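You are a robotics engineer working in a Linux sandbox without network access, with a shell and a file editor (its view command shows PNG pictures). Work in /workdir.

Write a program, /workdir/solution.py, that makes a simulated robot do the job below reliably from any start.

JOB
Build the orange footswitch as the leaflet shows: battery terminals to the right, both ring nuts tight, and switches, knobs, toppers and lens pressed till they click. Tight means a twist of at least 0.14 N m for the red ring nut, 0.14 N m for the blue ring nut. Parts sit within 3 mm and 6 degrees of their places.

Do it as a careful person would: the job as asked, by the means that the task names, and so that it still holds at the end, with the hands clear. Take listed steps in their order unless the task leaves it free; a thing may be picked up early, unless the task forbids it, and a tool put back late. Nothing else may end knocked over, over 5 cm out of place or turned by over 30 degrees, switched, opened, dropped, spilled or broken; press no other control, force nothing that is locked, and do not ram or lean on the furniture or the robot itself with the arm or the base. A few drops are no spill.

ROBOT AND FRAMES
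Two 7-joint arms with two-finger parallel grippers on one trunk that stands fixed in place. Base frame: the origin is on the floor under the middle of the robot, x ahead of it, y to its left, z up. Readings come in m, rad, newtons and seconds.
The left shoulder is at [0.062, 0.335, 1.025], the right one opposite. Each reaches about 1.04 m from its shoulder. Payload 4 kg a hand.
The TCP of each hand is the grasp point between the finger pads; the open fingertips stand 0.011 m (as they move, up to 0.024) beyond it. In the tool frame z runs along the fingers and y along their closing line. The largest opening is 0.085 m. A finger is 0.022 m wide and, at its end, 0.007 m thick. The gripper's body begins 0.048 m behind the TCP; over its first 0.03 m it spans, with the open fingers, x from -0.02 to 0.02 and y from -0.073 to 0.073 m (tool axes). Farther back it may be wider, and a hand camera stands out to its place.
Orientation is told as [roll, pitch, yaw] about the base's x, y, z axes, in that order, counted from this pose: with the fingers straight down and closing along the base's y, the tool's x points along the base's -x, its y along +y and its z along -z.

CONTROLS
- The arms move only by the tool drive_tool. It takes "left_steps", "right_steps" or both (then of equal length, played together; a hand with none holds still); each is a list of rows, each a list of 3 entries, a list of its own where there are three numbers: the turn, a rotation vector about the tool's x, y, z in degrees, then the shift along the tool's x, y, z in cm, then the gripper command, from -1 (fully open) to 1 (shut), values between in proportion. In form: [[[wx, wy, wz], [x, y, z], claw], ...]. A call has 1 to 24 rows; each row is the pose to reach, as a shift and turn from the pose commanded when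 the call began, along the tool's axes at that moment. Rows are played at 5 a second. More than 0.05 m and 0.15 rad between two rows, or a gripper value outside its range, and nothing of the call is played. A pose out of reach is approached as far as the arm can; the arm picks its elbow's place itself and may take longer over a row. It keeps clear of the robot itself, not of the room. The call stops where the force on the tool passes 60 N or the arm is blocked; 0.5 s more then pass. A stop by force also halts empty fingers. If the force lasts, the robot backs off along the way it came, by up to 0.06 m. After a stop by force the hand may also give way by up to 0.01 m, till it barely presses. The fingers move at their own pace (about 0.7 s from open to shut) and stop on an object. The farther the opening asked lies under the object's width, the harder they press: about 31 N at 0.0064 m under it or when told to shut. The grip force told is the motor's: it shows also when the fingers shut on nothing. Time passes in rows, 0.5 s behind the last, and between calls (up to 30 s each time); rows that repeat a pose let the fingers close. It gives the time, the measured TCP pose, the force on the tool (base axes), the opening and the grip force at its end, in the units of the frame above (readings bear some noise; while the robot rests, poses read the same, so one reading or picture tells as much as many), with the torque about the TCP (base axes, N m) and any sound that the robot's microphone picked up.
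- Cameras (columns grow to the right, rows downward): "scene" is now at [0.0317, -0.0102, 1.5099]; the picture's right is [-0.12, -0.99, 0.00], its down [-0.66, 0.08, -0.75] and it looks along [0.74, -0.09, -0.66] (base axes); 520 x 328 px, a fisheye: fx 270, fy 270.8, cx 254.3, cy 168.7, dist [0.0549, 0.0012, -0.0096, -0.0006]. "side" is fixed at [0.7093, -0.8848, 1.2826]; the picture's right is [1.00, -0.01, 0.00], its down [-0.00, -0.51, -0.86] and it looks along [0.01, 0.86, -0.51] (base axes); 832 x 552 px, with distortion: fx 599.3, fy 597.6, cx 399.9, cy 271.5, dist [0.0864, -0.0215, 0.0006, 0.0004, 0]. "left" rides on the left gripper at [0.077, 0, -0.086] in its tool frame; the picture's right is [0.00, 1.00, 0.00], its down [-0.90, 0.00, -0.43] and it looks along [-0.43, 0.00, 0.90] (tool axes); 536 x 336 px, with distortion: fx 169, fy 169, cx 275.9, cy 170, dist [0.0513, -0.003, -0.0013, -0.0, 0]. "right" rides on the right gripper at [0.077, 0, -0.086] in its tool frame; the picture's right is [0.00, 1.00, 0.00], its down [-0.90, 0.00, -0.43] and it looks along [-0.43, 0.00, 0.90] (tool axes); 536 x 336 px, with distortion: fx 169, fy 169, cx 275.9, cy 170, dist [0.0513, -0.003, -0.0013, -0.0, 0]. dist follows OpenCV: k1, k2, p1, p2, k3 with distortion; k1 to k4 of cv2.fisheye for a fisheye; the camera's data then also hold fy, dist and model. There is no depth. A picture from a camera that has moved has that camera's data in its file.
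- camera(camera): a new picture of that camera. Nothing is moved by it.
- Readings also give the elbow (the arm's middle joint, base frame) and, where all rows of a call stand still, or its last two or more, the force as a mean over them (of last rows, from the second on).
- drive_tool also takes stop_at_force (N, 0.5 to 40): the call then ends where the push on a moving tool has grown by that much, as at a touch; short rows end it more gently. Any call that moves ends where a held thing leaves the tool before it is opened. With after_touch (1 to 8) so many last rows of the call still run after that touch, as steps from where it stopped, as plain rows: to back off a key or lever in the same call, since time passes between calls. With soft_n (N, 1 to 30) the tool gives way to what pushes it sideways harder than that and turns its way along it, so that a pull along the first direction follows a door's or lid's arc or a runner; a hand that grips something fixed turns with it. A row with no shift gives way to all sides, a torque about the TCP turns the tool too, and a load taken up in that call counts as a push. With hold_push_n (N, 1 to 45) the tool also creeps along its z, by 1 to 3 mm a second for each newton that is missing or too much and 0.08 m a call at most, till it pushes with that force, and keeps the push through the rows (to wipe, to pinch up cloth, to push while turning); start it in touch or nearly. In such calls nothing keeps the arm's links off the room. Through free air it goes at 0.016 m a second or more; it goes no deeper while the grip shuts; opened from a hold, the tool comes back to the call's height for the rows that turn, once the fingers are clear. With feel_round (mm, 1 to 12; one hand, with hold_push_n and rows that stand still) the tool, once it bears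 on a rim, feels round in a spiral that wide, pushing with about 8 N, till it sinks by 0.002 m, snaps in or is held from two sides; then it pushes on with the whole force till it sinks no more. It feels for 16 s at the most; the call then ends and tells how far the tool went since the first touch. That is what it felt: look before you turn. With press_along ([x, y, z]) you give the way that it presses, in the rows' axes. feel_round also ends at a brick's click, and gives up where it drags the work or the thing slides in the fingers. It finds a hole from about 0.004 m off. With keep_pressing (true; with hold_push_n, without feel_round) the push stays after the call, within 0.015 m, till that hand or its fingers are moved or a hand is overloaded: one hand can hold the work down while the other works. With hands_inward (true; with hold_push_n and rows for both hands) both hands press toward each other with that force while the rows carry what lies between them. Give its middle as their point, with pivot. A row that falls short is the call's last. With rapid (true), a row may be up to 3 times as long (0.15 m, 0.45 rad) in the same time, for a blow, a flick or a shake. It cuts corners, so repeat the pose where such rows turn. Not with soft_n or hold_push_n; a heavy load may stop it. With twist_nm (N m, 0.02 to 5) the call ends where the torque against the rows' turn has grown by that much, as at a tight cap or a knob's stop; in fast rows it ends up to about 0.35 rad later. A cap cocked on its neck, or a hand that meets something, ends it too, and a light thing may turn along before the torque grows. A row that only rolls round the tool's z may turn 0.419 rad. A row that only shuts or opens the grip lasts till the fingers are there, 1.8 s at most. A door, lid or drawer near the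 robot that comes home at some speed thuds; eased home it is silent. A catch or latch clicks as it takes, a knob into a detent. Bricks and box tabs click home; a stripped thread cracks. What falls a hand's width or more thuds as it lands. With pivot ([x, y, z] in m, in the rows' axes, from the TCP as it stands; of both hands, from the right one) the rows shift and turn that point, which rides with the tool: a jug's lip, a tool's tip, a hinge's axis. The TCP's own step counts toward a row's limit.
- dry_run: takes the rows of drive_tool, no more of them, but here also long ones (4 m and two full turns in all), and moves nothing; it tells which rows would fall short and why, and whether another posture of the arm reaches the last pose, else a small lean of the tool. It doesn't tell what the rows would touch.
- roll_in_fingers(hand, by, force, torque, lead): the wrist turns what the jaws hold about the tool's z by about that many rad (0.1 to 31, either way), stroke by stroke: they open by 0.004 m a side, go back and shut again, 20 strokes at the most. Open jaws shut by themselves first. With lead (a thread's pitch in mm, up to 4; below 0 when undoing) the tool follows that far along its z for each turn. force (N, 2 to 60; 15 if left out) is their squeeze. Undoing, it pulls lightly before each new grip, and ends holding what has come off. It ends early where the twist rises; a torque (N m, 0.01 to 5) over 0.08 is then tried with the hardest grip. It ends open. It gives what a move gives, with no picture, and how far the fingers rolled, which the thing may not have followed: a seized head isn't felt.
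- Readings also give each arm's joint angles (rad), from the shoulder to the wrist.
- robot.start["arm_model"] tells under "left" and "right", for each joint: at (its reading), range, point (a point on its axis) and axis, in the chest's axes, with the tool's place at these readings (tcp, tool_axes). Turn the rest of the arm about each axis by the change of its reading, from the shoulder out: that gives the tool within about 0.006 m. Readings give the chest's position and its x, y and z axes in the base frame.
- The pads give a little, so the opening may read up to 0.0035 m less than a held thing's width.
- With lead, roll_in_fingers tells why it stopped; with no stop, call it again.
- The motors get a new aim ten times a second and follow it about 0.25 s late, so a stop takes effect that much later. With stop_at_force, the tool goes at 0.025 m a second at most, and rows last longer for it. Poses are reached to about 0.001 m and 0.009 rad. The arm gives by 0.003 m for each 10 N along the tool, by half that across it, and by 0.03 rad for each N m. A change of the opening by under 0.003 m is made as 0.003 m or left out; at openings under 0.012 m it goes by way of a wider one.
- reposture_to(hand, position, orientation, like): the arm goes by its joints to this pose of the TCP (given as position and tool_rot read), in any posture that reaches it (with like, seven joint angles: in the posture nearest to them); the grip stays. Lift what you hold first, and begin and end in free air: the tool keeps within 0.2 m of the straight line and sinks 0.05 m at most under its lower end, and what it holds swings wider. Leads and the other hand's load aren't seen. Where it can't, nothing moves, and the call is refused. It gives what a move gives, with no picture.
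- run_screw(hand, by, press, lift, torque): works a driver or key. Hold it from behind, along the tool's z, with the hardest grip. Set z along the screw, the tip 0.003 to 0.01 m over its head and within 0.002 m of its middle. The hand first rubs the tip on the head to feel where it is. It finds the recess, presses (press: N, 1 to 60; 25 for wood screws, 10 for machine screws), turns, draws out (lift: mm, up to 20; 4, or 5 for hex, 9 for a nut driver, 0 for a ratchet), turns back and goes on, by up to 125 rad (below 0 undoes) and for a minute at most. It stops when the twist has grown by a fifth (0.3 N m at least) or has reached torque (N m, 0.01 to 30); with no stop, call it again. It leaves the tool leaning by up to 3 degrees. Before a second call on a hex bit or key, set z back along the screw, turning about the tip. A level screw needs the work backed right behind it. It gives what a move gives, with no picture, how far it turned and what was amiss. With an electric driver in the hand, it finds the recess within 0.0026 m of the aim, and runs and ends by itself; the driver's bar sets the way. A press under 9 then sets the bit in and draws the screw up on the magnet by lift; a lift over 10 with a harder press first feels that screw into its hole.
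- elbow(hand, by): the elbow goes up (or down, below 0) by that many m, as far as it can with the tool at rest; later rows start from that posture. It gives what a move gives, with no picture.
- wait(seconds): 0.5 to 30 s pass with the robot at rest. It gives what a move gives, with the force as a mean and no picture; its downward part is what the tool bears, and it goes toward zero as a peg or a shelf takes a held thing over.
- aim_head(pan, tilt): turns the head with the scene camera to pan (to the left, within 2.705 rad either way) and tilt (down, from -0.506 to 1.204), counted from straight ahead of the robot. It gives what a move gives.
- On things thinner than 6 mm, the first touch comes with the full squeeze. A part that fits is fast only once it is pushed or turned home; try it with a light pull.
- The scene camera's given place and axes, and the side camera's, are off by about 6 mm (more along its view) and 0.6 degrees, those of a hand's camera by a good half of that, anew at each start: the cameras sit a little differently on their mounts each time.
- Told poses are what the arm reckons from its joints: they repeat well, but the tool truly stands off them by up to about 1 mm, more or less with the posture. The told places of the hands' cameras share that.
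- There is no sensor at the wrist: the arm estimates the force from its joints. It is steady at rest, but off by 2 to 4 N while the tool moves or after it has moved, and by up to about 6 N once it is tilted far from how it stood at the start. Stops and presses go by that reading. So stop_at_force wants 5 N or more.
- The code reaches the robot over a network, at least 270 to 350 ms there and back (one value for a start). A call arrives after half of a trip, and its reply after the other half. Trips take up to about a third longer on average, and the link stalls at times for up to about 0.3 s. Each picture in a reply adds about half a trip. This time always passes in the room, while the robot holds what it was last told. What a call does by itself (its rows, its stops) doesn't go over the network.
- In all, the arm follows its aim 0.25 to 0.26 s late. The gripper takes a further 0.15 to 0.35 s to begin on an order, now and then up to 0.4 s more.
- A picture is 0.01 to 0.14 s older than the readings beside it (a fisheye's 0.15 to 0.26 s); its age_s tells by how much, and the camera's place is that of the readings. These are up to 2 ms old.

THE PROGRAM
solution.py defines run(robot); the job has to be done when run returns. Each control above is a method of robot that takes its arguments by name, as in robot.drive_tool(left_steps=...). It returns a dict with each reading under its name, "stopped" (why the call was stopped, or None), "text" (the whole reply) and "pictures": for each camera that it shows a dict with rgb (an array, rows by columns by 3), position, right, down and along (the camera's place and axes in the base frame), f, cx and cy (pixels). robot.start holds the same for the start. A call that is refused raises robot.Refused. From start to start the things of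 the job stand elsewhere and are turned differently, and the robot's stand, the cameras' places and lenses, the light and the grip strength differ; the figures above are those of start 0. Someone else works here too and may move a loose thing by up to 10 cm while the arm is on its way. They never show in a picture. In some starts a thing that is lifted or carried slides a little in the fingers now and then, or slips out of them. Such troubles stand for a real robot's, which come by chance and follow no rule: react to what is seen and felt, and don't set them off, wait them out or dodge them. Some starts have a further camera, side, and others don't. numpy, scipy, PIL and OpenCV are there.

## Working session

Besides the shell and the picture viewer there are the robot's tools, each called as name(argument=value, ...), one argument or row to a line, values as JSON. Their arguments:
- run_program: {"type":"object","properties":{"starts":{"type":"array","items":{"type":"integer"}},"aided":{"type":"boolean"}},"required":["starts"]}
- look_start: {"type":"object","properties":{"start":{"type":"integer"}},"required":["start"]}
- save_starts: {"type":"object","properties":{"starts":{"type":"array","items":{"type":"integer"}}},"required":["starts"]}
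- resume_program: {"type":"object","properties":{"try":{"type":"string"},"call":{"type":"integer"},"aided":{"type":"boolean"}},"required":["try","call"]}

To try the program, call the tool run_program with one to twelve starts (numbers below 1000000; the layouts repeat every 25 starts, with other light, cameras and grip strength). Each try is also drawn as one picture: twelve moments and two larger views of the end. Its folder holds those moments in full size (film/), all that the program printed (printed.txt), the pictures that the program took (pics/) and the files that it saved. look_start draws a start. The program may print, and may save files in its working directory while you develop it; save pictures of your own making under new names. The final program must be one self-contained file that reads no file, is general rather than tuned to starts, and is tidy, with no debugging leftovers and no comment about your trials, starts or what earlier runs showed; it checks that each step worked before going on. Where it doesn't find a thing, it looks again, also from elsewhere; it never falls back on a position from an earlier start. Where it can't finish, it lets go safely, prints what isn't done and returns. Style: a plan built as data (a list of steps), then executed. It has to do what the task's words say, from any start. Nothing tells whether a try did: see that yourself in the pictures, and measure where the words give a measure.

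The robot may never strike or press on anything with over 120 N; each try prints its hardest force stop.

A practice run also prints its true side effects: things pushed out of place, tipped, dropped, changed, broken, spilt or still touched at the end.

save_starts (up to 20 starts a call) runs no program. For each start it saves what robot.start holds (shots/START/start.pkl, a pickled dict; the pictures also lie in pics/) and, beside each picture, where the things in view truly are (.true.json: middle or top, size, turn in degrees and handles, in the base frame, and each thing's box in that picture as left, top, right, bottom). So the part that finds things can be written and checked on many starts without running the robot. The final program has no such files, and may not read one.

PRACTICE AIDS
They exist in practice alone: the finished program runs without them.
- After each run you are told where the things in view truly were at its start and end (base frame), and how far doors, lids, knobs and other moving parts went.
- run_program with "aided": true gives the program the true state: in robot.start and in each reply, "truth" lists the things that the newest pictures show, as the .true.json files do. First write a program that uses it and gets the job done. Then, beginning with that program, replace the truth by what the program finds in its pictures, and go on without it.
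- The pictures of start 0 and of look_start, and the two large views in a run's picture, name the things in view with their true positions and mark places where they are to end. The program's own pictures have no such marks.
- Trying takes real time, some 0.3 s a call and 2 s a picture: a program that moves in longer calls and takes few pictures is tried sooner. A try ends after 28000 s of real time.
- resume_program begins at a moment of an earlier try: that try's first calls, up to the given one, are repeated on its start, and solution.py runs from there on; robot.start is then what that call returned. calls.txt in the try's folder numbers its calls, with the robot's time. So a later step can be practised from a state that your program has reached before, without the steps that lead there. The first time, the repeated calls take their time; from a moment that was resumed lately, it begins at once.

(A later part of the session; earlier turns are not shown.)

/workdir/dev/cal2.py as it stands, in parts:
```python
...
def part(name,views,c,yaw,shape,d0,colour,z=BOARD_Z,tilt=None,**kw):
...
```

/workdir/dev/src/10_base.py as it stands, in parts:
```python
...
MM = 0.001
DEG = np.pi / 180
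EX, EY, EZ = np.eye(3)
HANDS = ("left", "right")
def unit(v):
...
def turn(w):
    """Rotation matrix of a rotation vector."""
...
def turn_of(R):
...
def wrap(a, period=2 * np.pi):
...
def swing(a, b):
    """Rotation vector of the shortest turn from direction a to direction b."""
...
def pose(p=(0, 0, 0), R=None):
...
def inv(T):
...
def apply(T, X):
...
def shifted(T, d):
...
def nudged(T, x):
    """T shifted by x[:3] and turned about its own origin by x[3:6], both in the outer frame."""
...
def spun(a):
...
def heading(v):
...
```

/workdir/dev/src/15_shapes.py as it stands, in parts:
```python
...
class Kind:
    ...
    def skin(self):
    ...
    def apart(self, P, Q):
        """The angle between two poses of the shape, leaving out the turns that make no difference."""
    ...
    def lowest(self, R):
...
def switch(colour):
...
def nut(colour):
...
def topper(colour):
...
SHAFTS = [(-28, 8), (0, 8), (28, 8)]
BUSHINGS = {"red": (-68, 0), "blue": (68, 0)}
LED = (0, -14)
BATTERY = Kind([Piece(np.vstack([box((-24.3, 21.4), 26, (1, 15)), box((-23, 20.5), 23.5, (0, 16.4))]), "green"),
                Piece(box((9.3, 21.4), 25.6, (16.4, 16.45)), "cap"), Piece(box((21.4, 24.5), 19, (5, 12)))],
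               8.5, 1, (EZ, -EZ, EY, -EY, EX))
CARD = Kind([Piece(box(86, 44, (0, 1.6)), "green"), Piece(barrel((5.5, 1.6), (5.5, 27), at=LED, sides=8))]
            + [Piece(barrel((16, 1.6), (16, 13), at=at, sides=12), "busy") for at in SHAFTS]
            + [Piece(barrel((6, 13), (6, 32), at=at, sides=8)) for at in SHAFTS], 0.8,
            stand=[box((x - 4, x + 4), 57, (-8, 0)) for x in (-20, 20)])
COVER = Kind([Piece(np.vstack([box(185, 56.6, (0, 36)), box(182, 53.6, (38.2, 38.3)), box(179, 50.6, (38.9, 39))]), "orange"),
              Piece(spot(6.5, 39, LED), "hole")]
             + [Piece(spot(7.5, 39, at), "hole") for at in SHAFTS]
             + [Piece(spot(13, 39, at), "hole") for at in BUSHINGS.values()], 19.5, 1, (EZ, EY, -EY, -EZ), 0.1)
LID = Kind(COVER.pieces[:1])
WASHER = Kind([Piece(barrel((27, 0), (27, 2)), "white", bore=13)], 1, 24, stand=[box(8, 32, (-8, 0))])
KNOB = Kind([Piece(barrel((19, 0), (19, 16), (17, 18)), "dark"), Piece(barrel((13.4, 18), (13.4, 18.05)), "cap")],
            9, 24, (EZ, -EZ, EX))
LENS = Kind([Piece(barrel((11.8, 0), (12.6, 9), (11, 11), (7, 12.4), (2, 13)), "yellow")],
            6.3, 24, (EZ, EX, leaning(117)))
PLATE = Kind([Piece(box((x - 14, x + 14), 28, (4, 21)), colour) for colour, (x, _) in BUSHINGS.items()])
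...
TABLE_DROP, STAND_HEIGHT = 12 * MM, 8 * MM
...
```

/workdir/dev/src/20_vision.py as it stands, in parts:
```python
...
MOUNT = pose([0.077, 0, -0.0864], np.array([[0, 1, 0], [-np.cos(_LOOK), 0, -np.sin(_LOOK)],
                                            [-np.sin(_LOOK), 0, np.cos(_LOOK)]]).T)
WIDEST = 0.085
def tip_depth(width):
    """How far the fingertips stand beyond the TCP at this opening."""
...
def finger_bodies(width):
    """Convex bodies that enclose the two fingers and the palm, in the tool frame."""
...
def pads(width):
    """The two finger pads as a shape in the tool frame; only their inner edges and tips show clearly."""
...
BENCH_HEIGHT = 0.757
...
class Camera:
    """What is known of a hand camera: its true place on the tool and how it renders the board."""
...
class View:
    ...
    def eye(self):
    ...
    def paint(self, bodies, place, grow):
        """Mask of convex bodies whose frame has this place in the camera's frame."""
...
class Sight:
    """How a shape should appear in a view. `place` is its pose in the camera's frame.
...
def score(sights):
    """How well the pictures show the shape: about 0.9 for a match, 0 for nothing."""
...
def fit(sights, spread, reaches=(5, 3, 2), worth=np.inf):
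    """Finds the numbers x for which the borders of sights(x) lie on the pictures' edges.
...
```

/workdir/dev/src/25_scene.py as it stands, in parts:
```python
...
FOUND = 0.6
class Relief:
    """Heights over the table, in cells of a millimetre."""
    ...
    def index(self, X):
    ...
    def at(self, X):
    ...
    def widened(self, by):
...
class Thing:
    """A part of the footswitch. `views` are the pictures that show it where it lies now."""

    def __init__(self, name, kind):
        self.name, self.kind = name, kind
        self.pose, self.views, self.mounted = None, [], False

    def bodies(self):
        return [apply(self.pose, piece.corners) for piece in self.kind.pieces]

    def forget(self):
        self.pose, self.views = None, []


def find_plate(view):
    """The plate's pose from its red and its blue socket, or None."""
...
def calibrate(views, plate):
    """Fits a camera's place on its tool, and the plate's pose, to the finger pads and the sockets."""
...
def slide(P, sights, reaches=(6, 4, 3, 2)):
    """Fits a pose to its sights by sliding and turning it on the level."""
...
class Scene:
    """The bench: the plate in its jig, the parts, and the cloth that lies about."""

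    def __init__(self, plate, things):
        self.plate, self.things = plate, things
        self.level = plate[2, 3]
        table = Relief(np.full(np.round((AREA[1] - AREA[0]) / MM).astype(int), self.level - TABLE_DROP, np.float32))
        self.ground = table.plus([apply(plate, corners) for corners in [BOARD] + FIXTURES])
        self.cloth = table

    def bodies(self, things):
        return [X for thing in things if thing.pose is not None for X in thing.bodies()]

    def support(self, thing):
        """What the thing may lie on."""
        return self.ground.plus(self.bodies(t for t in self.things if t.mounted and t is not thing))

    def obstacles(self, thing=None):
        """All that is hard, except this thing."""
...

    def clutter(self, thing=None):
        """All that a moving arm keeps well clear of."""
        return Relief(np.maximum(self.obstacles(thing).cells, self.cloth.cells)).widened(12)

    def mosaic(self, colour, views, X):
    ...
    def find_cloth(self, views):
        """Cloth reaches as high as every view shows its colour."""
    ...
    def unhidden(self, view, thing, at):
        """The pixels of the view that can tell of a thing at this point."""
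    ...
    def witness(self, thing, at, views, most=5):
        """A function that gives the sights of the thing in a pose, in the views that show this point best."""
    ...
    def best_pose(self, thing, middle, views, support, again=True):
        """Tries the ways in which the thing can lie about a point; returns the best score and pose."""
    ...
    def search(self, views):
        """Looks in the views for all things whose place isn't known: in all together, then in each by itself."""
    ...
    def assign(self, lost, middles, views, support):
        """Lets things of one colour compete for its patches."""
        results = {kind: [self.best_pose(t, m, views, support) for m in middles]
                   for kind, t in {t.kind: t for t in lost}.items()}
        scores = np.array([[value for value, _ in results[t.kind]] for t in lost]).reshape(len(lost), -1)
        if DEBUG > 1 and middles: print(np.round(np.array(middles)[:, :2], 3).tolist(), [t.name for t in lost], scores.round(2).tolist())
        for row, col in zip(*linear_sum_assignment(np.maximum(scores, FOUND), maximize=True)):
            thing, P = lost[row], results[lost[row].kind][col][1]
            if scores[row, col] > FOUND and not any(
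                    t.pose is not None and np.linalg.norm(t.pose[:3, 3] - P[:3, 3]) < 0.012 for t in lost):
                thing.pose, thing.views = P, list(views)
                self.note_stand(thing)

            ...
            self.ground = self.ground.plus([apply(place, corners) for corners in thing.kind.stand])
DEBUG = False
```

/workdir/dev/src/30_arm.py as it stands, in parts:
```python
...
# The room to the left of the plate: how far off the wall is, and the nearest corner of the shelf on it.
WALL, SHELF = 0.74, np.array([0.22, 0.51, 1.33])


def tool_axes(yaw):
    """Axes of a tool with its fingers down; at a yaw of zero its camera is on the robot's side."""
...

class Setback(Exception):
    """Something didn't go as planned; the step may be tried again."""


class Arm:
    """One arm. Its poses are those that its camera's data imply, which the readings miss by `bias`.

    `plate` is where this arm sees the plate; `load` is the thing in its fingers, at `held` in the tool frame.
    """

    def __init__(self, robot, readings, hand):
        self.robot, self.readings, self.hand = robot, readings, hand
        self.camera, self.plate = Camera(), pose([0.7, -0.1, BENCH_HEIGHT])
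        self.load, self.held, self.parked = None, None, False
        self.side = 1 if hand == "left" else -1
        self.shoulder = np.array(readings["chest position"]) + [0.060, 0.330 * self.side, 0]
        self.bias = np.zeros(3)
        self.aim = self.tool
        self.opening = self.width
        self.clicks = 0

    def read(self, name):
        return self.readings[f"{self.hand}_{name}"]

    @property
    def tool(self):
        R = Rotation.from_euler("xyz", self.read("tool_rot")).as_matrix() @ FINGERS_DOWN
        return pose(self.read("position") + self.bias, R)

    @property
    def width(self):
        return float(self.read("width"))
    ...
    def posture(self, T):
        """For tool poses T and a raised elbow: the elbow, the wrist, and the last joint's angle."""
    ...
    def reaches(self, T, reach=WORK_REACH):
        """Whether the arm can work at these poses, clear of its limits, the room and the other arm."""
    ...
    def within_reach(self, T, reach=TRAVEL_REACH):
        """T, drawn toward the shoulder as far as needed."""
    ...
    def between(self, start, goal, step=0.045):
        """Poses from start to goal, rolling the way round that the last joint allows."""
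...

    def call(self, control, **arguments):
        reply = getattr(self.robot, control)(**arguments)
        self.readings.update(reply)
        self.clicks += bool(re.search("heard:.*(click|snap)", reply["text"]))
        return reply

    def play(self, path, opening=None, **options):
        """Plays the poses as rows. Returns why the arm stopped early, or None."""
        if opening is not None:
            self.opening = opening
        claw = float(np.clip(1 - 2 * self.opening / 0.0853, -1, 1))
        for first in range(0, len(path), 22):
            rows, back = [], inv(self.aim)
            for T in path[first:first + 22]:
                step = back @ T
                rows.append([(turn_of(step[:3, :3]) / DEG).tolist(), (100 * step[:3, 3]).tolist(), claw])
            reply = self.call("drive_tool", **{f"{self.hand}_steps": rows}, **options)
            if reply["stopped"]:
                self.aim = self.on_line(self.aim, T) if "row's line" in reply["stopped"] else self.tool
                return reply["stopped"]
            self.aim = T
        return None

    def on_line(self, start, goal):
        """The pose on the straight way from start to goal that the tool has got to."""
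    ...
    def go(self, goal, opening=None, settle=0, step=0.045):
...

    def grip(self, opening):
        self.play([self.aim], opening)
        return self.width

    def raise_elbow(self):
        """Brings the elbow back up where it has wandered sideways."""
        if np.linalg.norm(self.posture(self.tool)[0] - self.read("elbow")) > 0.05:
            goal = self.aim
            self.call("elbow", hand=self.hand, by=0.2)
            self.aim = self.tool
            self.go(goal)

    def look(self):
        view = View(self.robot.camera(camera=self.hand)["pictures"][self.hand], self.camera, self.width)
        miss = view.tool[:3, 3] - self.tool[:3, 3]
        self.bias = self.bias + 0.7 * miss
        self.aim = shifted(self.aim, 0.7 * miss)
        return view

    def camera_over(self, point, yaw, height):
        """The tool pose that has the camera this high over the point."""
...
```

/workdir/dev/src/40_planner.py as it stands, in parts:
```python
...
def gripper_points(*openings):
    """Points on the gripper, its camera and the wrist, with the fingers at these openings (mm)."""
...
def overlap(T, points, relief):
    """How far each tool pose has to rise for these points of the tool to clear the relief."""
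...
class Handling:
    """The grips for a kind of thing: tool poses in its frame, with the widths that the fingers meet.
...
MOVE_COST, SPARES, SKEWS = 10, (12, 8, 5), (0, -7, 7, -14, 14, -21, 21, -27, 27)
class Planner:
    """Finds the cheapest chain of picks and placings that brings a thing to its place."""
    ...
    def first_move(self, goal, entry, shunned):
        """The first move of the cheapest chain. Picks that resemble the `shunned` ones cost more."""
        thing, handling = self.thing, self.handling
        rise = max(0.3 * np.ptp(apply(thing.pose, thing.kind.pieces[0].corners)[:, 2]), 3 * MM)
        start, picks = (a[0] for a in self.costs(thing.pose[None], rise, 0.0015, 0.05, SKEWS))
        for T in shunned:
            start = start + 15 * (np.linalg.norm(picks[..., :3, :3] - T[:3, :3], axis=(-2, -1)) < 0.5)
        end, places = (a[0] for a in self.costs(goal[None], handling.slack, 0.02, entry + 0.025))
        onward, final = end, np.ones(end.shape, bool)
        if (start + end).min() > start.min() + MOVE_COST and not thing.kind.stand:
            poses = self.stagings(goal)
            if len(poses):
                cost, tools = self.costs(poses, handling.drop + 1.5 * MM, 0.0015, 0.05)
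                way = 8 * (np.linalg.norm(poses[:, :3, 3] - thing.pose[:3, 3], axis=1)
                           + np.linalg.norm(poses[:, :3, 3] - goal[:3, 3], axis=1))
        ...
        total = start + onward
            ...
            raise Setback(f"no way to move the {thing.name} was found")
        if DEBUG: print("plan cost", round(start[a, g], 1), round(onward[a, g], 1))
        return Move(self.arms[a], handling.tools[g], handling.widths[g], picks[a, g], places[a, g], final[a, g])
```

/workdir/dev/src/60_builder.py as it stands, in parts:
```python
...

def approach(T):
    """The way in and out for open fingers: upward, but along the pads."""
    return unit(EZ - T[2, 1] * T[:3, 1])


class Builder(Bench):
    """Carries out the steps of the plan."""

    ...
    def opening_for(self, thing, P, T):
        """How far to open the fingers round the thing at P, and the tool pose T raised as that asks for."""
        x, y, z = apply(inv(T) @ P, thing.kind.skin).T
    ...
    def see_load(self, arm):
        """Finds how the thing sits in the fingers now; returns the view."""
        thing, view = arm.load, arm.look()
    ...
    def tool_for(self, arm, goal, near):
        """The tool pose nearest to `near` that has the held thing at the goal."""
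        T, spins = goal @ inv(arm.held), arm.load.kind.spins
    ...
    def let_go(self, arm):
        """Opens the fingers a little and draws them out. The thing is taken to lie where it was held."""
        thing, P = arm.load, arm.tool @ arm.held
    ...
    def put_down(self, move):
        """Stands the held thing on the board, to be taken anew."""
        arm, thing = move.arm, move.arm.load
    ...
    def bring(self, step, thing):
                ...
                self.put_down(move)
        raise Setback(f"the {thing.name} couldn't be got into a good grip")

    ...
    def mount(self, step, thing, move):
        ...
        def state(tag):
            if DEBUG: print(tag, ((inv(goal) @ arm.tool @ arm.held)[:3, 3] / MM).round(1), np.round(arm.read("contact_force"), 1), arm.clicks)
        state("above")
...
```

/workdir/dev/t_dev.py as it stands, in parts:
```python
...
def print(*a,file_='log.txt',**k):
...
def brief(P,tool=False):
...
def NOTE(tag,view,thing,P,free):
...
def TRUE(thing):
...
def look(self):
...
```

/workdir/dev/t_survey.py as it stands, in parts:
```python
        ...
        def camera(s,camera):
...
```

```bash
cd /workdir/dev; cp -r src old/src_v1; cp t_dev.py old/t_dev_v1.py
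python3 - <<'E'
import re
p='src/30_arm.py'; s=open(p).read()
s=s.replace('''class Arm:
    """One arm. Its poses are those that its camera's data imply, which the readings miss by `bias`.

    `plate` is where this arm sees the plate; `load` is the thing in its fingers, at `held` in the tool frame.
    """

    def __init__(self, robot, readings, hand):
        self.robot, self.readings, self.hand = robot, readings, hand
        self.camera, self.plate = Camera(), pose([0.7, -0.1, BENCH_HEIGHT])
        self.load, self.held, self.parked = None, None, False
        self.side = 1 if hand == "left" else -1
        self.shoulder = np.array(readings["chest position"]) + [0.060, 0.330 * self.side, 0]
        self.bias = np.zeros(3)
        self.aim = self.tool
        self.opening = self.width
        self.clicks = 0

    def read(self, name):
        return self.readings[f"{self.hand}_{name}"]
''','''class Link:
    """The robot, its latest readings, and whether the last telling sound was that of a part clicking home."""

    def __init__(self, robot):
        self.robot, self.readings, self.clicked = robot, dict(robot.start), False

    def call(self, control, **arguments):
        try:
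            reply = getattr(self.robot, control)(**arguments)
        except self.robot.Refused as refusal:
            raise Setback(f"a call was refused: {refusal}") from refusal
        self.readings.update(reply)
        for sound in re.findall("click|snap|pop", " ".join(re.findall("heard:.*", reply["text"]))):
            self.clicked = sound != "pop"
        return reply


class Load:
    """A thing in the fingers: its pose in the tool frame, its width, and the tool's pose where it was taken."""

    def __init__(self, thing, held, width, origin):
        self.thing, self.held, self.width, self.origin = thing, held, width, origin


class Arm:
    """One arm. Its poses are those that its camera's data imply, which the readings miss by `bias`.

    `aim` is the pose last commanded, and `plate` is where this arm sees the plate.
    """

    def __init__(self, link, hand):
        self.link, self.hand, self.side = link, hand, 1 if hand == "left" else -1
        self.camera, self.plate = Camera(), pose([0.7, 0, BENCH_HEIGHT])
        self.shoulder = np.array(link.readings["chest position"]) + [0.060, 0.330 * self.side, 0]
        self.bias = np.zeros(3)
        self.aim, self.opening, self.load, self.parked = self.tool, self.width, None, False

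    def read(self, name):
        return self.link.readings[f"{self.hand}_{name}"]
''')
a=s.index('    def call(self, control, **arguments):\n        reply = getattr(self.robot, control)(**arguments)\n        self.readings.update(reply)\n        self.clicks')
b=s.index('    def play(')
s=s[:a]+s[b:]
s=s.replace('''            reply = self.call("drive_tool", **{f"{self.hand}_steps": rows}, **options)
            if reply["stopped"]:
                self.aim = self.on_line(self.aim, T) if "row's line" in reply["stopped"] else self.tool
                return reply["stopped"]
            self.aim = T
        return None
''','''            stopped = self.link.call("drive_tool", **{f"{self.hand}_steps": rows}, **options)["stopped"] or ""
            self.aim = self.on_line(self.aim, T) if "row's line" in stopped else self.tool if stopped else T
            if self.load and (self.width < self.load.width - 4 * MM or "left the tool" in stopped):
                raise Setback(f"the {self.load.thing.name} slipped in the fingers")
            if stopped:
                return stopped
        return None
''')
s=s.replace('''    def grip(self, opening):
        self.play([self.aim], opening)
        return self.width
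''','''    def rise(self, distance):
        """Goes up slowly, along the pads, and gives up if something holds the hand back."""
        goal = self.within_reach(shifted(self.aim, distance * approach(self.aim)))
        if self.play(self.between(self.aim, goal, 5 * MM), stop_at_force=20):
            raise Setback(f"the {self.hand} hand is held back")

    def touch(self, goal, force, beyond=0.0, step=2.5 * MM):
        """Moves to the goal, and `beyond` under it, till it pushes with this force. Ends without a push,
        and returns how far the tool stays over the goal."""
        stopped = self.play(self.between(self.aim, shifted(goal, -beyond * EZ), step), stop_at_force=force)
        if not stopped and self.tool[2, 3] - self.aim[2, 3] > 2 * MM:
            self.play([shifted(self.aim, (self.tool[2, 3] - self.aim[2, 3] - MM) * EZ)] * 2)
        return self.tool[2, 3] - goal[2, 3]

    def feel_round(self, force):
        """Pushes down while feeling round for a way in."""
        self.play([self.aim] * 8, hold_push_n=force, feel_round=3, press_along=(-self.aim[2, :3]).tolist())

    def turn_nut(self, by):
        """Rolls a nut along its thread, till it is tight at most. Returns whether the twist got that high."""
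        reply = self.link.call("roll_in_fingers", hand=self.hand, by=by, force=15, torque=TWIST,
                               lead=float(np.sign(by)) * PITCH / MM)
        self.aim = self.tool
        return "torque asked for" in (reply["stopped"] or "")

    def grip(self, opening):
        self.play([self.aim], opening)
        return self.width
''')
s=s.replace('self.call("elbow"','self.link.call("elbow"').replace('self.robot.camera(camera=self.hand)["pictures"]','self.link.call("camera", camera=self.hand)["pictures"]')
s=s.replace('''class Setback(''','''def approach(T):
    """The way out for open fingers: upward, but along the pads."""
    return unit(EZ - T[2, 1] * T[:3, 1])


class Setback(''')
s=s.replace('''WALL, SHELF = 0.74, np.array([0.22, 0.51, 1.33])
''','''WALL, SHELF = 0.74, np.array([0.22, 0.51, 1.33])
# The ring nuts: their thread's pitch and length, and the twist they get (N m), safely over the 0.14 asked for.
PITCH, THREAD, TWIST = 1 * MM, 6.5 * MM, 0.25
''')
open(p,'w').write(s)

p='src/25_scene.py'; s=open(p).read()
s=s.replace('''    """A part of the footswitch. `views` are the pictures that show it where it lies now."""
''','''    """A part of the footswitch. `views` are the pictures that show it where it lies now, and `trace` is
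    where it last was, for when its pose isn't known."""
''').replace('''        self.pose, self.views, self.mounted = None, [], False
''','''        self.pose, self.views, self.trace, self.mounted = None, [], None, False
''').replace('''    def forget(self):
        self.pose, self.views = None, []
''','''    def forget(self):
        if self.pose is not None:
            self.trace = self.pose[:3, 3]
        self.pose, self.views, self.mounted = None, [], False
''')
s=s.replace('''    """The bench: the plate in its jig, the parts, and the cloth that lies about."""

    def __init__(self, plate, things):
        self.plate, self.things = plate, things
''','''    """The bench: the plate in its jig, the parts, and the cloth that lies about.

    `mirages` lists the kinds and points where a find didn't stand a closer look.
    """

    def __init__(self, plate, things):
        self.plate, self.things, self.mirages = plate, things, []
''')
s=s.replace('''        if DEBUG > 1 and middles: print(np.round(np.array(middles)[:, :2], 3).tolist(), [t.name for t in lost], scores.round(2).tolist())
''','''        if DEBUG > 1 and middles: print(np.round(np.array(middles)[:, :2], 3).tolist(), [t.name for t in lost], scores.round(2).tolist())  #DBG
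''')
s=s.replace('''            if scores[row, col] > FOUND and not any(
                    t.pose is not None and np.linalg.norm(t.pose[:3, 3] - P[:3, 3]) < 0.012 for t in lost):
''','''            taken = [t.pose[:3, 3] for t in lost if t.pose is not None]
            taken += [point for kind, point in self.mirages if kind is thing.kind]
            if scores[row, col] > FOUND and all(np.linalg.norm(point - P[:3, 3]) > 0.012 for point in taken):
''')
s=s.replace('DEBUG = False\n','DEBUG = False  #DBG\n') if s.endswith('\n') else s.replace('DEBUG = False','DEBUG = False  #DBG\n')
s=s.replace('''    def clutter(self, thing=None):
        """All that a moving arm keeps well clear of."""
        return Relief(np.maximum(self.obstacles(thing).cells, self.cloth.cells)).widened(12)
''','''    def clutter(self, floor=0.0):
        """All that a moving arm keeps well clear of, and a floor at this height."""
        return Relief(np.maximum(np.maximum(self.obstacles().cells, self.cloth.cells), np.float32(floor))).widened(12)
''')
open(p,'w').write(s)

p='src/40_planner.py'; s=open(p).read()
s=s.replace('''round(onward[a, g], 1))
''','''round(onward[a, g], 1))  #DBG
''')
s=s.replace('''        rise = max(0.3 * np.ptp(apply(thing.pose, thing.kind.pieces[0].corners)[:, 2]), 3 * MM)
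''','''        rise = max(0.3 * np.ptp(apply(thing.pose, thing.kind.pieces[0].corners)[:, 2]), 3 * MM)
        if thing.kind.stand:
            rise = STAND_HEIGHT
''')
open(p,'w').write(s)
E
cat > src/50_plan.py <<'E'


# ------------------------------------------------------------------ the plan

class Step:
    """A step of the leaflet: the `action` ("lay", "press" or "screw") that mounts a part.

    `place` is where the part's foot ends, in mm in the plate's frame, and `entry` how much higher it
    first meets its seat.
    """

    def __init__(self, action, name, handling, place, entry):
        self.action, self.thing, self.handling = action, Thing(name, handling.kind), handling
        self.place, self.entry = np.array(place) * MM, entry * MM

    def seat(self, plate):
        return plate @ pose(self.place + self.thing.kind.middle * EZ)


def make_plan():
    battery = Handling(BATTERY, [(EY, 26), (EX, 49), (EZ, 17)], 4, slack=7)
    switches = {colour: Handling(switch(colour), [(EY, 20)], 7) for colour in BUSHINGS}
    card = Handling(CARD, [(EY, 44)], -5)
    cover = Handling(COVER, [(EY, 56)], 12, (0, 7, 14, 22, 32, 42, 52))
    washer = Handling(WASHER, [(EY, 27)], -6.5, (0, 7, 14), slack=9)
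    nuts = {colour: Handling(nut(colour), [(EY, 24)], 1.5) for colour in BUSHINGS}
    knob = Handling(KNOB, [(EY, 19)], 4)
    toppers = {colour: Handling(topper(colour), [(EY, 22)], 3) for colour in BUSHINGS}
    lens = Handling(LENS, [(EY, 12)], 2.5, drop=5)
    return [
        Step("lay", "battery", battery, (0, 0, 3.5), 10),
        *[Step("press", f"{c} switch", switches[c], (*at, 16.5), 6) for c, at in BUSHINGS.items()],
        Step("lay", "card", card, (0, 0, 24), 8),
        Step("lay", "cover", cover, (0, 0, 3.5), 64),
        *[Step("lay", "washer", washer, (*at, 43), 24) for at in BUSHINGS.values()],
        *[Step("screw", f"{c} ring nut", nuts[c], (*at, 52), 15) for c, at in BUSHINGS.items()],
        *[Step("press", "knob", knob, (*at, 44), 13) for at in SHAFTS],
        *[Step("press", f"{c} topper", toppers[c], (*at, 58), 9) for c, at in BUSHINGS.items()],
        Step("press", "lens", lens, (*LED, 43), 9),
    ]
E
rm src/60_builder.py
cat > src/60_bench.py <<'E'


# ------------------------------------------------------------------ looking and getting about

class Bench:
    """Both arms at the bench: how they move over it and what they see on it."""

    def __init__(self, robot, things):
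        self.link, self.things, self.scene = Link(robot), things, None
        self.arms = [Arm(self.link, hand) for hand in HANDS]

    def get_ready(self):
        """Brings the hands over the bench, finds the plate, calibrates the cameras and surveys the parts."""
        for arm in self.arms:
            arm.go(pose([0.64, np.clip(arm.aim[1, 3], -0.35, 0.15), 0.95], arm.aim[:3, :3]))
        for arm in self.arms:
            arm.go(pose([0.66, arm.side * 0.27, 0.91], tool_axes(np.pi)))
            arm.raise_elbow()
        plate, views = self.seek_plate(), []
        for arm in self.arms[::-1]:
            arm.plate = plate
            seen = self.view_plate(arm) + self.view_side(arm)
            arm.camera.mount, arm.plate, share = calibrate(seen, plate)
            print("calib", arm.hand, round(share, 2), arm.plate[:3, 3], round(np.degrees(heading(arm.plate[:3, 0])), 2))  #DBG
            if share < 0.4:
                raise Setback(f"the {arm.hand} camera doesn't show the plate clearly")
            arm.go(self.parking(arm))
            arm.parked = True
            views += seen
        both = sum(arm.plate for arm in self.arms)
        self.scene = Scene(pose(both[:3, 3] / 2, turn(heading(both[:3, 0]) * EZ)), self.things)
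        self.scene.find_cloth(views)
        self.scene.search(views)
        for t in self.things: print(t.name, t.pose is not None and brief(t.pose))  #DBG

    def seek_plate(self):
        for arm in self.arms[::-1]:
            home = arm.aim
            for x, aside in itertools.product((0.74, 0.62), (0.08, 0.28)):
                arm.go(arm.camera_over(np.array([x, arm.side * aside, BENCH_HEIGHT]), np.pi, 0.22), settle=1)
                plate = find_plate(arm.look())
                if plate is not None:
                    return plate
            arm.go(home)
        raise Setback("the plate isn't to be seen")

    def view_plate(self, arm):
        views, outward = [], np.pi - arm.side * np.pi / 2
        for x, aside, yaw, opening in ((0, 0.05, -outward, 0.05), (0.025, 0, np.pi, 0.025), (0, 0.03, outward, WIDEST)):
            arm.go(arm.camera_over(arm.plate[:3, 3] + [x, arm.side * aside, 0], yaw, 0.175), opening, settle=2)
            views.append(arm.look())
        return views

    def view_side(self, arm):
        """Pictures of the arm's half of the bench."""
        views = []
        for x, aside in ((0.065, 0.12), (-0.075, 0.21), (0.065, 0.30), (-0.055, 0.39)):
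            goal = arm.camera_over(arm.plate[:3, 3] + [x, arm.side * aside, 0], np.pi - arm.side * np.pi / 2, 0.205)
            if self.scene:
                self.travel(arm, goal, WIDEST)
            else:
                arm.go(goal, WIDEST, settle=1)
            views.append(arm.look())
        return views

    @staticmethod
    def parking(arm):
        return pose(arm.plate[:3, 3] + [-0.015, arm.side * 0.4, 0.135], tool_axes(np.pi))

    def park(self, arm):
        if not arm.parked:
            self.fly(arm, self.parking(arm))
            arm.parked = True

    def travel(self, arm, goal, opening=None):
        """Takes the arm to a pose, once the other one is out of the way."""
        for other in self.arms:
            if other is not arm:
                self.park(other)
        arm.parked = False
        self.fly(arm, goal, opening)

    def fly(self, arm, goal, opening=None):
        """Goes up, over all that is or may be on the bench, and down, swinging out no farther than needed."""
        points, step = gripper_points(40, 85), 0.045
        if arm.load:
            points, step = np.vstack([points, apply(arm.load.held, arm.load.thing.kind.skin[::5])]), 0.03
        farthest = max(0.88, *(apply(T, points)[:, 0].max() for T in (arm.aim, goal)))

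        def across(height):
            a, b = (shifted(T, max(height - T[2, 3], 0) * EZ) for T in (arm.aim, goal))
            return [shifted(T, min(farthest - apply(T, points)[:, 0].max(), 0) * EX)
                    for T in [a] + arm.between(a, b, step)]

        path = across(0)
        dense = np.array([shifted(a, f * (b - a)[:3, 3]) for a, b in zip(path, path[1:]) for f in (0, 0.33, 0.67)] + [goal])
        tallest = max((X[:, 2].max() for X in self.scene.bodies(t for t in self.things if not t.mounted)), default=0)
        far = np.linalg.norm((goal - arm.aim)[:2, 3]) > 0.1
        rise = overlap(dense, points, self.scene.clutter(tallest * far)) + 0.012
        if rise.max() > 0:
            path = across((dense[:, 2, 3] + rise)[rise > 0].max())
            path = arm.between(arm.aim, path[0], step) + path + path[-1:] + arm.between(path[-1], goal, step)
        arm.move(path, opening, settle=2)
        arm.raise_elbow()

    def vantage(self, arm, point, earlier):
        """A tool pose that shows the point closely and at a slant, from another side than the earlier views."""
        axes = [turn(-lean * DEG * EY) @ tool_axes(yaw * DEG) for lean in (0, 20, 40) for yaw in range(0, 360, 15)]
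        rays = [MOUNT[:3, :3] @ [0, np.sin(a), np.cos(a)] for a in np.radians([-20, -5, 7])]
        options = [(pose(point - R @ (MOUNT[:3, 3] + far * ray), R), R @ ray, far)
                   for R, ray, far in itertools.product(axes, rays, (0.135, 0.15, 0.17, 0.2, 0.24, 0.3))]
        T, ray, far = (np.array(column) for column in zip(*options))
        line = point - ray[:, None] * np.arange(0.04, 0.13, 0.01)[:, None]
        cost = far / 0.01 + 0.5 * abs(arm.posture(T)[2] - arm.roll) + 12 * (1 + T[:, 2, 2])
        cost += 10 * (self.scene.cloth.at(line) > line[..., 2]).any(1) + 12 * abs(np.arccos(-ray[:, 2]) - 0.55)
        for view in earlier:
            cost += 12 * np.clip(1 - np.arccos(np.clip(ray @ unit(point - view.eye[:3, 3]), -1, 1)) / 0.75, 0, 1)
        fits = arm.reaches(T) & (ray[:, 2] < -0.55)
        fits[fits] = overlap(T[fits], gripper_points(85), self.scene.clutter()) < -0.012
        if not fits.any():
            raise Setback(f"the {arm.hand} hand can't get a view of {point.round(2)}")
        return T[np.where(fits, cost, np.inf).argmin()]

    def nearest_arm(self, point):
        return self.arms[0] if point[1] > max(self.scene.plate[1, 3], 0) else self.arms[1]

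    def view_point(self, arm, point, earlier=()):
        self.travel(arm, self.vantage(arm, point, earlier), WIDEST)
        return arm.look()

    def see_plate(self, arm, view):
        """Follows the plate, which has some play in its jig: by the sockets, or by the cover once that is on."""
        cover = [t for t in self.things if t.mounted and t.kind is COVER]
        kind, place = (LID, inv(self.scene.plate) @ cover[0].pose) if cover else (PLATE, np.eye(4))
        front = self.scene.bodies(t for t in self.things if t.mounted
                                  and (t.pose[2, 3] > self.scene.level + 0.04 or not cover))
        if arm.load:
            front += [apply(view.tool @ arm.load.held, piece.corners) for piece in arm.load.thing.kind.pieces]
        free = view.free & ~view.paint(front, inv(view.eye), 1)

        def moved(plate, x):
            return nudged(plate, [x[0], x[1], 0, 0, 0, x[2]])

        x, share = fit(lambda x: [Sight(view, kind, inv(view.eye) @ moved(arm.plate, x) @ place, free)],  #DBG
                       [MM, MM, 0.01], (4, 3, 2), 12)  #DBG
        print("plate", (x[:2] / MM).round(1), round(x[2] / DEG, 2), round(share, 2)); NOTE("plate", view, kind, moved(arm.plate, x) @ place, free)  #DBG
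        x, _ = fit(lambda x: [Sight(view, kind, inv(view.eye) @ moved(arm.plate, x) @ place, free)],
                   [MM, MM, 0.01], (4, 3, 2), 12)
        for each in self.arms:
            each.plate = moved(each.plate, x)

    def survey(self):
        """Looks over the whole bench anew, for all parts that are still loose."""
        views = []
        for arm in sorted(self.arms, key=lambda arm: arm.parked):
            views += [self.view_point(arm, arm.plate[:3, 3] + [0, arm.side * 0.05, 0.04])] + self.view_side(arm)
        for thing in self.things:
            if not thing.mounted:
                thing.forget()
        self.scene.search(views)
        for t in self.things: t.mounted or print("  survey", t.name, t.pose is not None and brief(t.pose))  #DBG

    def seek(self, thing):
        """Looks at one part of the bench after another, beginning where the thing last was, till it is found."""
        centre = self.scene.plate[:3, 3]
        trace = centre if thing.trace is None else np.r_[thing.trace[:2], self.scene.level]
        points = [centre + [x, y, 0] for x in (-0.14, 0, 0.14) for y in np.linspace(-0.48, 0.48, 7)]
        views = []
        for point in [trace, trace] + sorted(points, key=lambda point: np.linalg.norm(point - trace)):
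            views = views[-1:] + [self.view_point(self.nearest_arm(point), point, views[-1:])]
            self.scene.search(views)
            print("seek", thing.name, point.round(2), thing.pose is not None and brief(thing.pose))  #DBG
            if thing.pose is not None:
                return
        raise Setback(f"the {thing.name} isn't to be found")

    def examine(self, thing, arm):
        """Looks closely at where the thing was, from a third side too if it lies oddly. Returns whether it is there."""
        scene, point = self.scene, thing.pose[:3, 3]
        support, views = scene.support(thing), []
        for count in (2, 3):
            while len(views) < count:
                views.append(self.view_point(arm, point, views))
            value, P = scene.best_pose(thing, point, views, support)
            print("examine", thing.name, len(views), round(value, 2), P is not None and brief(P)); P is not None and [NOTE("exam", q.view, thing, P, q.free) for q in scene.witness(thing, point, views)(P)]; TRUE(thing, P)  #DBG
            if value < 0.3:
                break
            point = P[:3, 3]
            if value > 0.78 and P[2, 2] > -0.1 and abs(P[2, :3]).max() > 0.998:
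                break
        if value > FOUND - 0.1:
            thing.pose, thing.views = P, views
            return True
        scene.mirages.append((thing.kind, thing.pose[:3, 3]))
        thing.forget()
        scene.search(views)
        return False

    def locate(self, thing, arm=None):
        """Makes sure where the thing lies now, as this arm sees it if it is still there."""
        for _ in range(4):
            if thing.pose is None:
                self.seek(thing)
            if self.examine(thing, arm or self.nearest_arm(thing.pose[:3, 3])):
                return
            arm = None
        raise Setback(f"the {thing.name} isn't to be made out")
E
cat > src/70_porter.py <<'E'


# ------------------------------------------------------------------ taking parts and putting them down

class Porter(Bench):
    """Takes parts and puts them down. `shunned` are the picks that went wrong with the part at hand."""

    def __init__(self, robot, things):
        super().__init__(robot, things)
        self.shunned = []

    def opening_for(self, thing, P, T):
        """How far to open the fingers round the thing at P, and the tool pose T raised as that asks for."""
        x, y, z = apply(inv(T) @ P, thing.kind.skin).T
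        girth = 2 * abs(y[(abs(x) < 0.014) & (z < 0.026)]).max(initial=0)
        hard = self.scene.obstacles(thing)
        openings = [min(round(girth / MM + spare), 85) for spare in SPARES]
        near = [overlap(T[None], gripper_points(opening), hard.widened(2))[0] for opening in openings]
        opening = openings[np.argmin(np.maximum(near, 0) - np.array(SPARES) * 0.1 * MM)]
        rise = np.clip(overlap(T[None], gripper_points(opening), hard)[0], 0, 3 * MM)
        return opening * MM, shifted(T, rise * approach(T))

    @staticmethod
    def clearance(thing, T, opening):
        """How far the tool has to rise from T for its fingertips to be well over the thing."""
        top = apply(thing.pose, thing.kind.corners)[:, 2].max()
        return max(top + 8 * MM - apply(T, finger_bodies(opening)[0])[:, 2].min(), 0.012)

    @staticmethod
    def squared(kind, held):
        """The pose in the tool frame into which the closing pads push a thing."""
        y = held[1, :3]
        axis = unit(y * [1, 1, 0]) if kind.spins == 24 else np.round(y / abs(y).max() * 0.51)
        return pose(held[:3, 3] * [1, 0, 1], turn(swing(held[:3, :3] @ axis, EY)) @ held[:3, :3])

    def last_look(self, arm, thing):
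        """How the thing's pose has to be corrected, or None if it isn't there any more."""
        view, point = arm.look(), thing.pose[:3, 3]
        views = [view] + [v for v in thing.views if v.camera is arm.camera]
        P = slide(thing.pose, self.scene.witness(thing, point, views, 2))
        value = score(self.scene.witness(thing, point, [view])(P))
        print("hover", round(value, 2), brief(P), ((P - thing.pose)[:3, 3] / MM).round(1)); [NOTE("hover", q.view, thing, P, q.free) for q in self.scene.witness(thing, point, [view])(P)]  #DBG
        if value < 0.2 or np.linalg.norm(P[:3, 3] - point) > 5 * MM:
            return None
        round_and_upright = thing.kind.spins == 24 and abs(P[2, 2]) > 0.9
        return pose(P[:3, 3] - point) if round_and_upright else P @ inv(thing.pose)

    def pick(self, thing, move):
        """Takes the thing, and returns whether that went as planned. If not, the hand is empty and clear of it."""
        arm = move.arm
        opening, T = self.opening_for(thing, thing.pose, move.pick)
        over = self.clearance(thing, T, opening)
        self.travel(arm, shifted(T, max(over + 4 * MM, 0.025) * approach(T)), max(opening, 0.045))
        correction = self.last_look(arm, thing)
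        if correction is None:
            return False
        thing.pose, T = correction @ thing.pose, correction @ T
        arm.go(shifted(T, over * approach(T)), opening, settle=2)
        top = apply(thing.pose, thing.kind.pieces[0].corners)[:, 2].max()
        flat = top - apply(T, finger_bodies(opening)[0])[:, 2].min() < 3 * MM
        if arm.touch(T, 10, 3 * MM * flat, 5 * MM) > 3 * MM:
            arm.rise(over)
            raise Setback(f"the fingers met something at the {thing.name}")
        T = arm.tool
        if abs(arm.grip(0) / MM - move.width + 0.5) > 3.5:
            print("wrong width", round(arm.width / MM, 1))  #DBG
            arm.grip(max(opening, arm.width + 5 * MM))
            arm.rise(over)
            return False
        arm.load = Load(thing, self.squared(thing.kind, inv(T) @ thing.pose), arm.width, T)
        thing.forget()
        arm.rise(0.015)
        return True

    def see_load(self, arm):
        """Finds how the thing sits in the fingers now; returns the view."""
        load, view = arm.load, arm.look()
        free = self.scene.unhidden(view, load.thing, apply(view.tool, load.held[:3, 3]))

        def sights(x):
            return [Sight(view, load.thing.kind, inv(arm.camera.mount) @ nudged(load.held, x), free)]

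        x, _ = fit(sights, [MM, 0.5 * MM, 2 * MM, 0.01, 0.04, 0.01], (9, 6, 4, 3, 3), 16)
        print("in hand", round(score(sights(0 * x)), 2), round(score(sights(x)), 2), (x[:3] / MM).round(1), np.degrees(x[3:]).round(1), round(arm.width / MM, 1)); NOTE("held", view, load.thing, nudged(load.held, x), free)  #DBG
        load.held = nudged(load.held, x)
        return view

    @staticmethod
    def tool_for(load, goal, near):
        """The tool pose nearest to `near` that has the held thing at the goal."""
        T, spins = goal @ inv(load.held), load.thing.kind.spins
        spin = turn_of(goal[:3, :3].T @ near[:3, :3] @ T[:3, :3].T @ goal[:3, :3])[2]
        return goal @ spun(spin - wrap(spin, 2 * np.pi / spins) * (spins < 24)) @ inv(load.held)

    def let_go(self, arm):
        """Opens the fingers a little and draws them out. The thing is taken to lie where it was held."""
        load, arm.load = arm.load, None
        load.thing.pose = arm.tool @ load.held
        opening, _ = self.opening_for(load.thing, load.thing.pose, arm.tool)
        arm.grip(max(opening, arm.width + 4 * MM))
        arm.rise(self.clearance(load.thing, arm.aim, opening))

    def put_down(self, move):
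        """Stands the held thing on the board, to be taken anew."""
        arm, load, goal = move.arm, move.arm.load, move.place @ inv(move.grip)
        self.travel(arm, shifted(self.tool_for(load, goal, move.place), 0.025 * EZ))
        self.see_load(arm)
        T = self.tool_for(load, goal, move.place)
        arm.go(shifted(T, 0.02 * EZ))
        if arm.touch(T, 6, 4 * MM, 3 * MM) > 7 * MM:
            raise Setback(f"something is in the way of putting the {load.thing.name} down")
        self.let_go(arm)
        load.thing.pose[2, 3] = self.scene.level - load.thing.kind.lowest(load.thing.pose[:3, :3])

    def free_hands(self):
        """Puts what is still held back where it was taken from, and notes where a thing was lost."""
        for arm in self.arms:
            if arm.load:
                load, arm.load = arm.load, None
                load.thing.trace = arm.tool[:3, 3]
                load.width = arm.grip(0)
                if load.width > MM:
                    arm.load = load
                    self.travel(arm, shifted(load.origin, 0.03 * EZ))
                    arm.touch(load.origin, 6, 3 * MM)
                    self.let_go(arm)
E
cat > src/80_builder.py <<'E'


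# ------------------------------------------------------------------ mounting the parts

ATTEMPTS = 6


class Builder(Porter):
    """Carries out the steps of the plan."""

    def bring(self, step):
        """Gets the part into a grip in which it can be mounted and returns that move, or None if the
        part turns out to lie on its seat."""
        thing, seat, arm = step.thing, step.seat(self.scene.plate), None
        for _ in range(8):
            self.locate(thing, arm)
            if np.linalg.norm((thing.pose - seat)[:3, 3]) < 4 * MM and thing.kind.apart(thing.pose, seat) < 10 * DEG:
                return None
            move = Planner(self.scene, self.arms, thing, step.handling).first_move(seat, step.entry, self.shunned)
            print("move", move.arm.hand, brief(move.pick, True), brief(move.place, True), move.final)  #DBG
            arm = move.arm
            self.shunned.append(move.pick)
            if self.pick(thing, move):
                self.shunned.pop()
                if move.final:
                    return move
                self.put_down(move)
        raise Setback(f"the {thing.name} couldn't be got into a good grip")

    def insert(self, step, move, pushes):
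        """Lowers the held part onto its seat, and pushes ever harder till it clicks."""
        arm, load, T = move.arm, move.arm.load, move.place
        for _ in range(3):
            T = self.tool_for(load, step.seat(arm.plate), T)
            self.travel(arm, shifted(T, min(step.entry + 0.045, 0.09) * EZ))
            self.see_plate(arm, self.see_load(arm))
            T = self.tool_for(load, step.seat(arm.plate), T)
            above = shifted(T, (step.entry + 5 * MM) * EZ)
            if np.linalg.norm(arm.within_reach(above) - above) > MM:
                break
            arm.go(above, settle=1)
            fingers = overlap(T[None], gripper_points(round(arm.width / MM)), self.scene.obstacles())[0]
            allowed = max(fingers, 0) + 4 * MM
            state = lambda tag: print(tag, ((inv(step.seat(arm.plate)) @ arm.tool @ load.held)[:3, 3] / MM).round(1), "allowed", round(allowed / MM, 1), np.round(arm.read("contact_force"), 1), self.link.clicked)  #DBG
            state("above")  #DBG
            if arm.touch(T, 7, 8 * MM) > allowed:
                state("rim")  #DBG
                arm.feel_round(max(pushes, default=10))
            state("touch")  #DBG
            if arm.tool[2, 3] - T[2, 3] < allowed or pushes and self.link.clicked:
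                for force in pushes:
                    if not self.link.clicked:
                        arm.touch(arm.aim, force, (4 + 0.3 * force) * MM, 1.5 * MM)
                        state(f"push {force}")  #DBG
                return
            arm.rise(above[2, 3] - arm.aim[2, 3])
        self.shunned.append(load.origin)
        raise Setback(f"the {step.thing.name} doesn't go onto its seat")

    def place(self, step, pushes=()):
        """Puts the part on its seat and lets go of it."""
        move = self.bring(step)
        if move:
            self.insert(step, move, pushes)
            self.let_go(move.arm)
        step.thing.pose, step.thing.mounted = step.seat(self.scene.plate), True

    def arm_for(self, step):
        """The arm at work, if it reaches the part's seat with its fingers straight down; else the nearer one."""
        T = pose(step.seat(self.scene.plate)[:3, 3] + 0.04 * EZ, tool_axes(np.pi))
        return min(self.arms, key=lambda arm: (not arm.reaches(T), arm.parked, np.linalg.norm(T[:3, 3] - arm.shoulder)))

    def sits_right(self, step):
        """Whether pictures, from a second side if need be, show the part on its seat."""
        thing, arm, views = step.thing, min(self.arms, key=lambda arm: arm.parked), []
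        for _ in range(2):
            views.append(self.view_point(arm, thing.pose[:3, 3], views))
            if thing.kind is not COVER:
                self.see_plate(arm, views[-1])
            seat = step.seat(arm.plate)
            sights = self.scene.witness(thing, seat[:3, 3], views)
            x, _ = fit(lambda x: sights(nudged(seat, x)), [4 * MM] * 3 + [0.07] * 3, (6, 4, 3, 2), 30)
            there, best = score(sights(seat)), score(sights(nudged(seat, x)))
            print("mounted", round(there, 2), round(best, 2), (x[:3] / MM).round(1), np.degrees(x[3:]).round(1)); [NOTE("mounted", q.view, thing, nudged(seat, x), q.free) for q in sights(seat)]; TRUE(thing, seat)  #DBG
            near = np.linalg.norm(x[:3]) < 3 * MM and thing.kind.apart(seat, nudged(seat, x)) < 6 * DEG
            if max(there, best) > 0.4 and (near or there > best - 0.08):
                return True
        return False

    def fingertips_at(self, arm, point, yaw, opening):
        """The tool pose that has the fingertips at the point, leaning as little as the arm's reach allows."""
        outward = unit((point - arm.shoulder) * [1, 1, 0])
        for lean in (0, 1, 2, 4, 8, 14, 22):
            R = turn(lean * DEG * np.cross(outward, EZ)) @ tool_axes(yaw)
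            T = pose(point - tip_depth(opening) * R[:, 2], R)
            if arm.reaches(T):
                return T
        raise Setback(f"the {arm.hand} hand doesn't reach {point.round(2)}")

    def press_on_top(self, step):
        """Presses on the part with shut fingers."""
        arm, top = self.arm_for(step), step.thing.kind.corners[:, 2].max()
        T = self.fingertips_at(arm, apply(step.seat(arm.plate), top * EZ), np.pi - arm.side * np.pi / 2, 0)
        self.travel(arm, shifted(T, 0.015 * EZ), 0)
        arm.touch(T, 7, 4 * MM)
        print("thumb", round((arm.tool - T)[2, 3] / MM, 1))  #DBG
        arm.touch(arm.aim, 38, 0.016, 1.5 * MM)
        print("thumb", round((arm.tool - T)[2, 3] / MM, 1), self.link.clicked)  #DBG
        arm.rise(0.015)

    def tighten(self, step):
        """Turns a ring nut down. It is tight once the twist has risen and its top is felt at the thread's end."""
        arm, height, gap, twisted = self.arm_for(step), 2 * step.thing.kind.middle, np.inf, False
        yaw = np.pi + heading(step.thing.pose[:3, 3] - arm.shoulder) + 1.0

        def tool_at(z, opening):
            foot = apply(arm.plate, step.place - THREAD * EZ)
            return self.fingertips_at(arm, foot + z * EZ, yaw, opening)

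        self.travel(arm, shifted(tool_at(height, 0.015), 0.025 * EZ), 0.034)
        self.see_plate(arm, arm.look())
        for _ in range(6):
            top, before = tool_at(height, 0.015), gap
            arm.go(shifted(top, (min(gap, THREAD + 5 * MM) + 5 * MM) * EZ), 0.015, settle=3)
            gap = arm.touch(top, 6, 4 * MM, 1.5 * MM)
            arm.rise(5 * MM)
            print("nut", round(gap / MM, 1), twisted); TRUE(step.thing, step.thing.pose)  #DBG
            if twisted and gap < 2.5 * MM:
                step.thing.pose = shifted(step.thing.pose, -THREAD * EZ)
                return
            if gap > THREAD + 5 * MM or not twisted and gap > max(before - MM, 2.5 * MM):
                break
            way = np.clip(gap + MM, 2 * MM, 4.5 * MM)
            arm.grip(0.034)
            arm.touch(tool_at(max(gap, way) + 1.5 * MM, 0.024), 10)
            if twisted:
                arm.turn_nut(-np.pi)
                arm.grip(0.034)
            twisted = arm.turn_nut(2 * np.pi * way / PITCH)
            arm.grip(0.034)
            arm.rise(height + 5 * MM)
        step.thing.mounted = False
        raise Setback(f"the {step.thing.name} doesn't run down its thread")

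    def lay(self, step):
        self.place(step)
        if not self.sits_right(step):
            step.thing.mounted = False
            raise Setback(f"the {step.thing.name} doesn't sit right")

    def press(self, step):
        if not self.link.clicked:
            self.place(step, pushes=(20, 35))
        for _ in range(2):
            if not self.link.clicked:
                self.press_on_top(step)
        step.thing.pose, step.thing.mounted = step.seat(self.scene.plate), self.link.clicked
        if not self.link.clicked:
            raise Setback(f"the {step.thing.name} hasn't clicked")

    def screw(self, step):
        if not step.thing.mounted:
            self.lay(step)
        self.tighten(step)

    def carry_out(self, step):
        """Does a step, with a new look at everything after each setback. Returns whether it is done."""
        self.link.clicked, self.shunned = False, []
        for attempt in range(ATTEMPTS):
            try:
                if self.scene is None:
                    self.get_ready()
                elif attempt:
                    self.free_hands()
                    self.survey()
                self.scene.mirages = []
                getattr(self, step.action)(step)
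                return True
            except Setback as setback:
                print(f"Setback with the {step.thing.name}: {setback}")
        return False

    def withdraw(self):
        """Lets go safely and takes the hands clear of the work."""
        for _ in range(3):
            try:
                self.free_hands()
                for arm in self.arms if self.scene else ():
                    self.park(arm)
                return
            except Setback as setback:
                print(f"Setback while withdrawing: {setback}")
E
cat > src/90_main.py <<'E'


def run(robot):
    plan = make_plan()
    builder = Builder(robot, [step.thing for step in plan])
    try:
        while plan and builder.carry_out(plan[0]):
            plan.pop(0)
    finally:
        builder.withdraw()
        print("Not done: " + ", ".join(f"{step.action} the {step.thing.name}" for step in plan) if plan else
              "The footswitch is built.")
E
```

```text
(no output)
```

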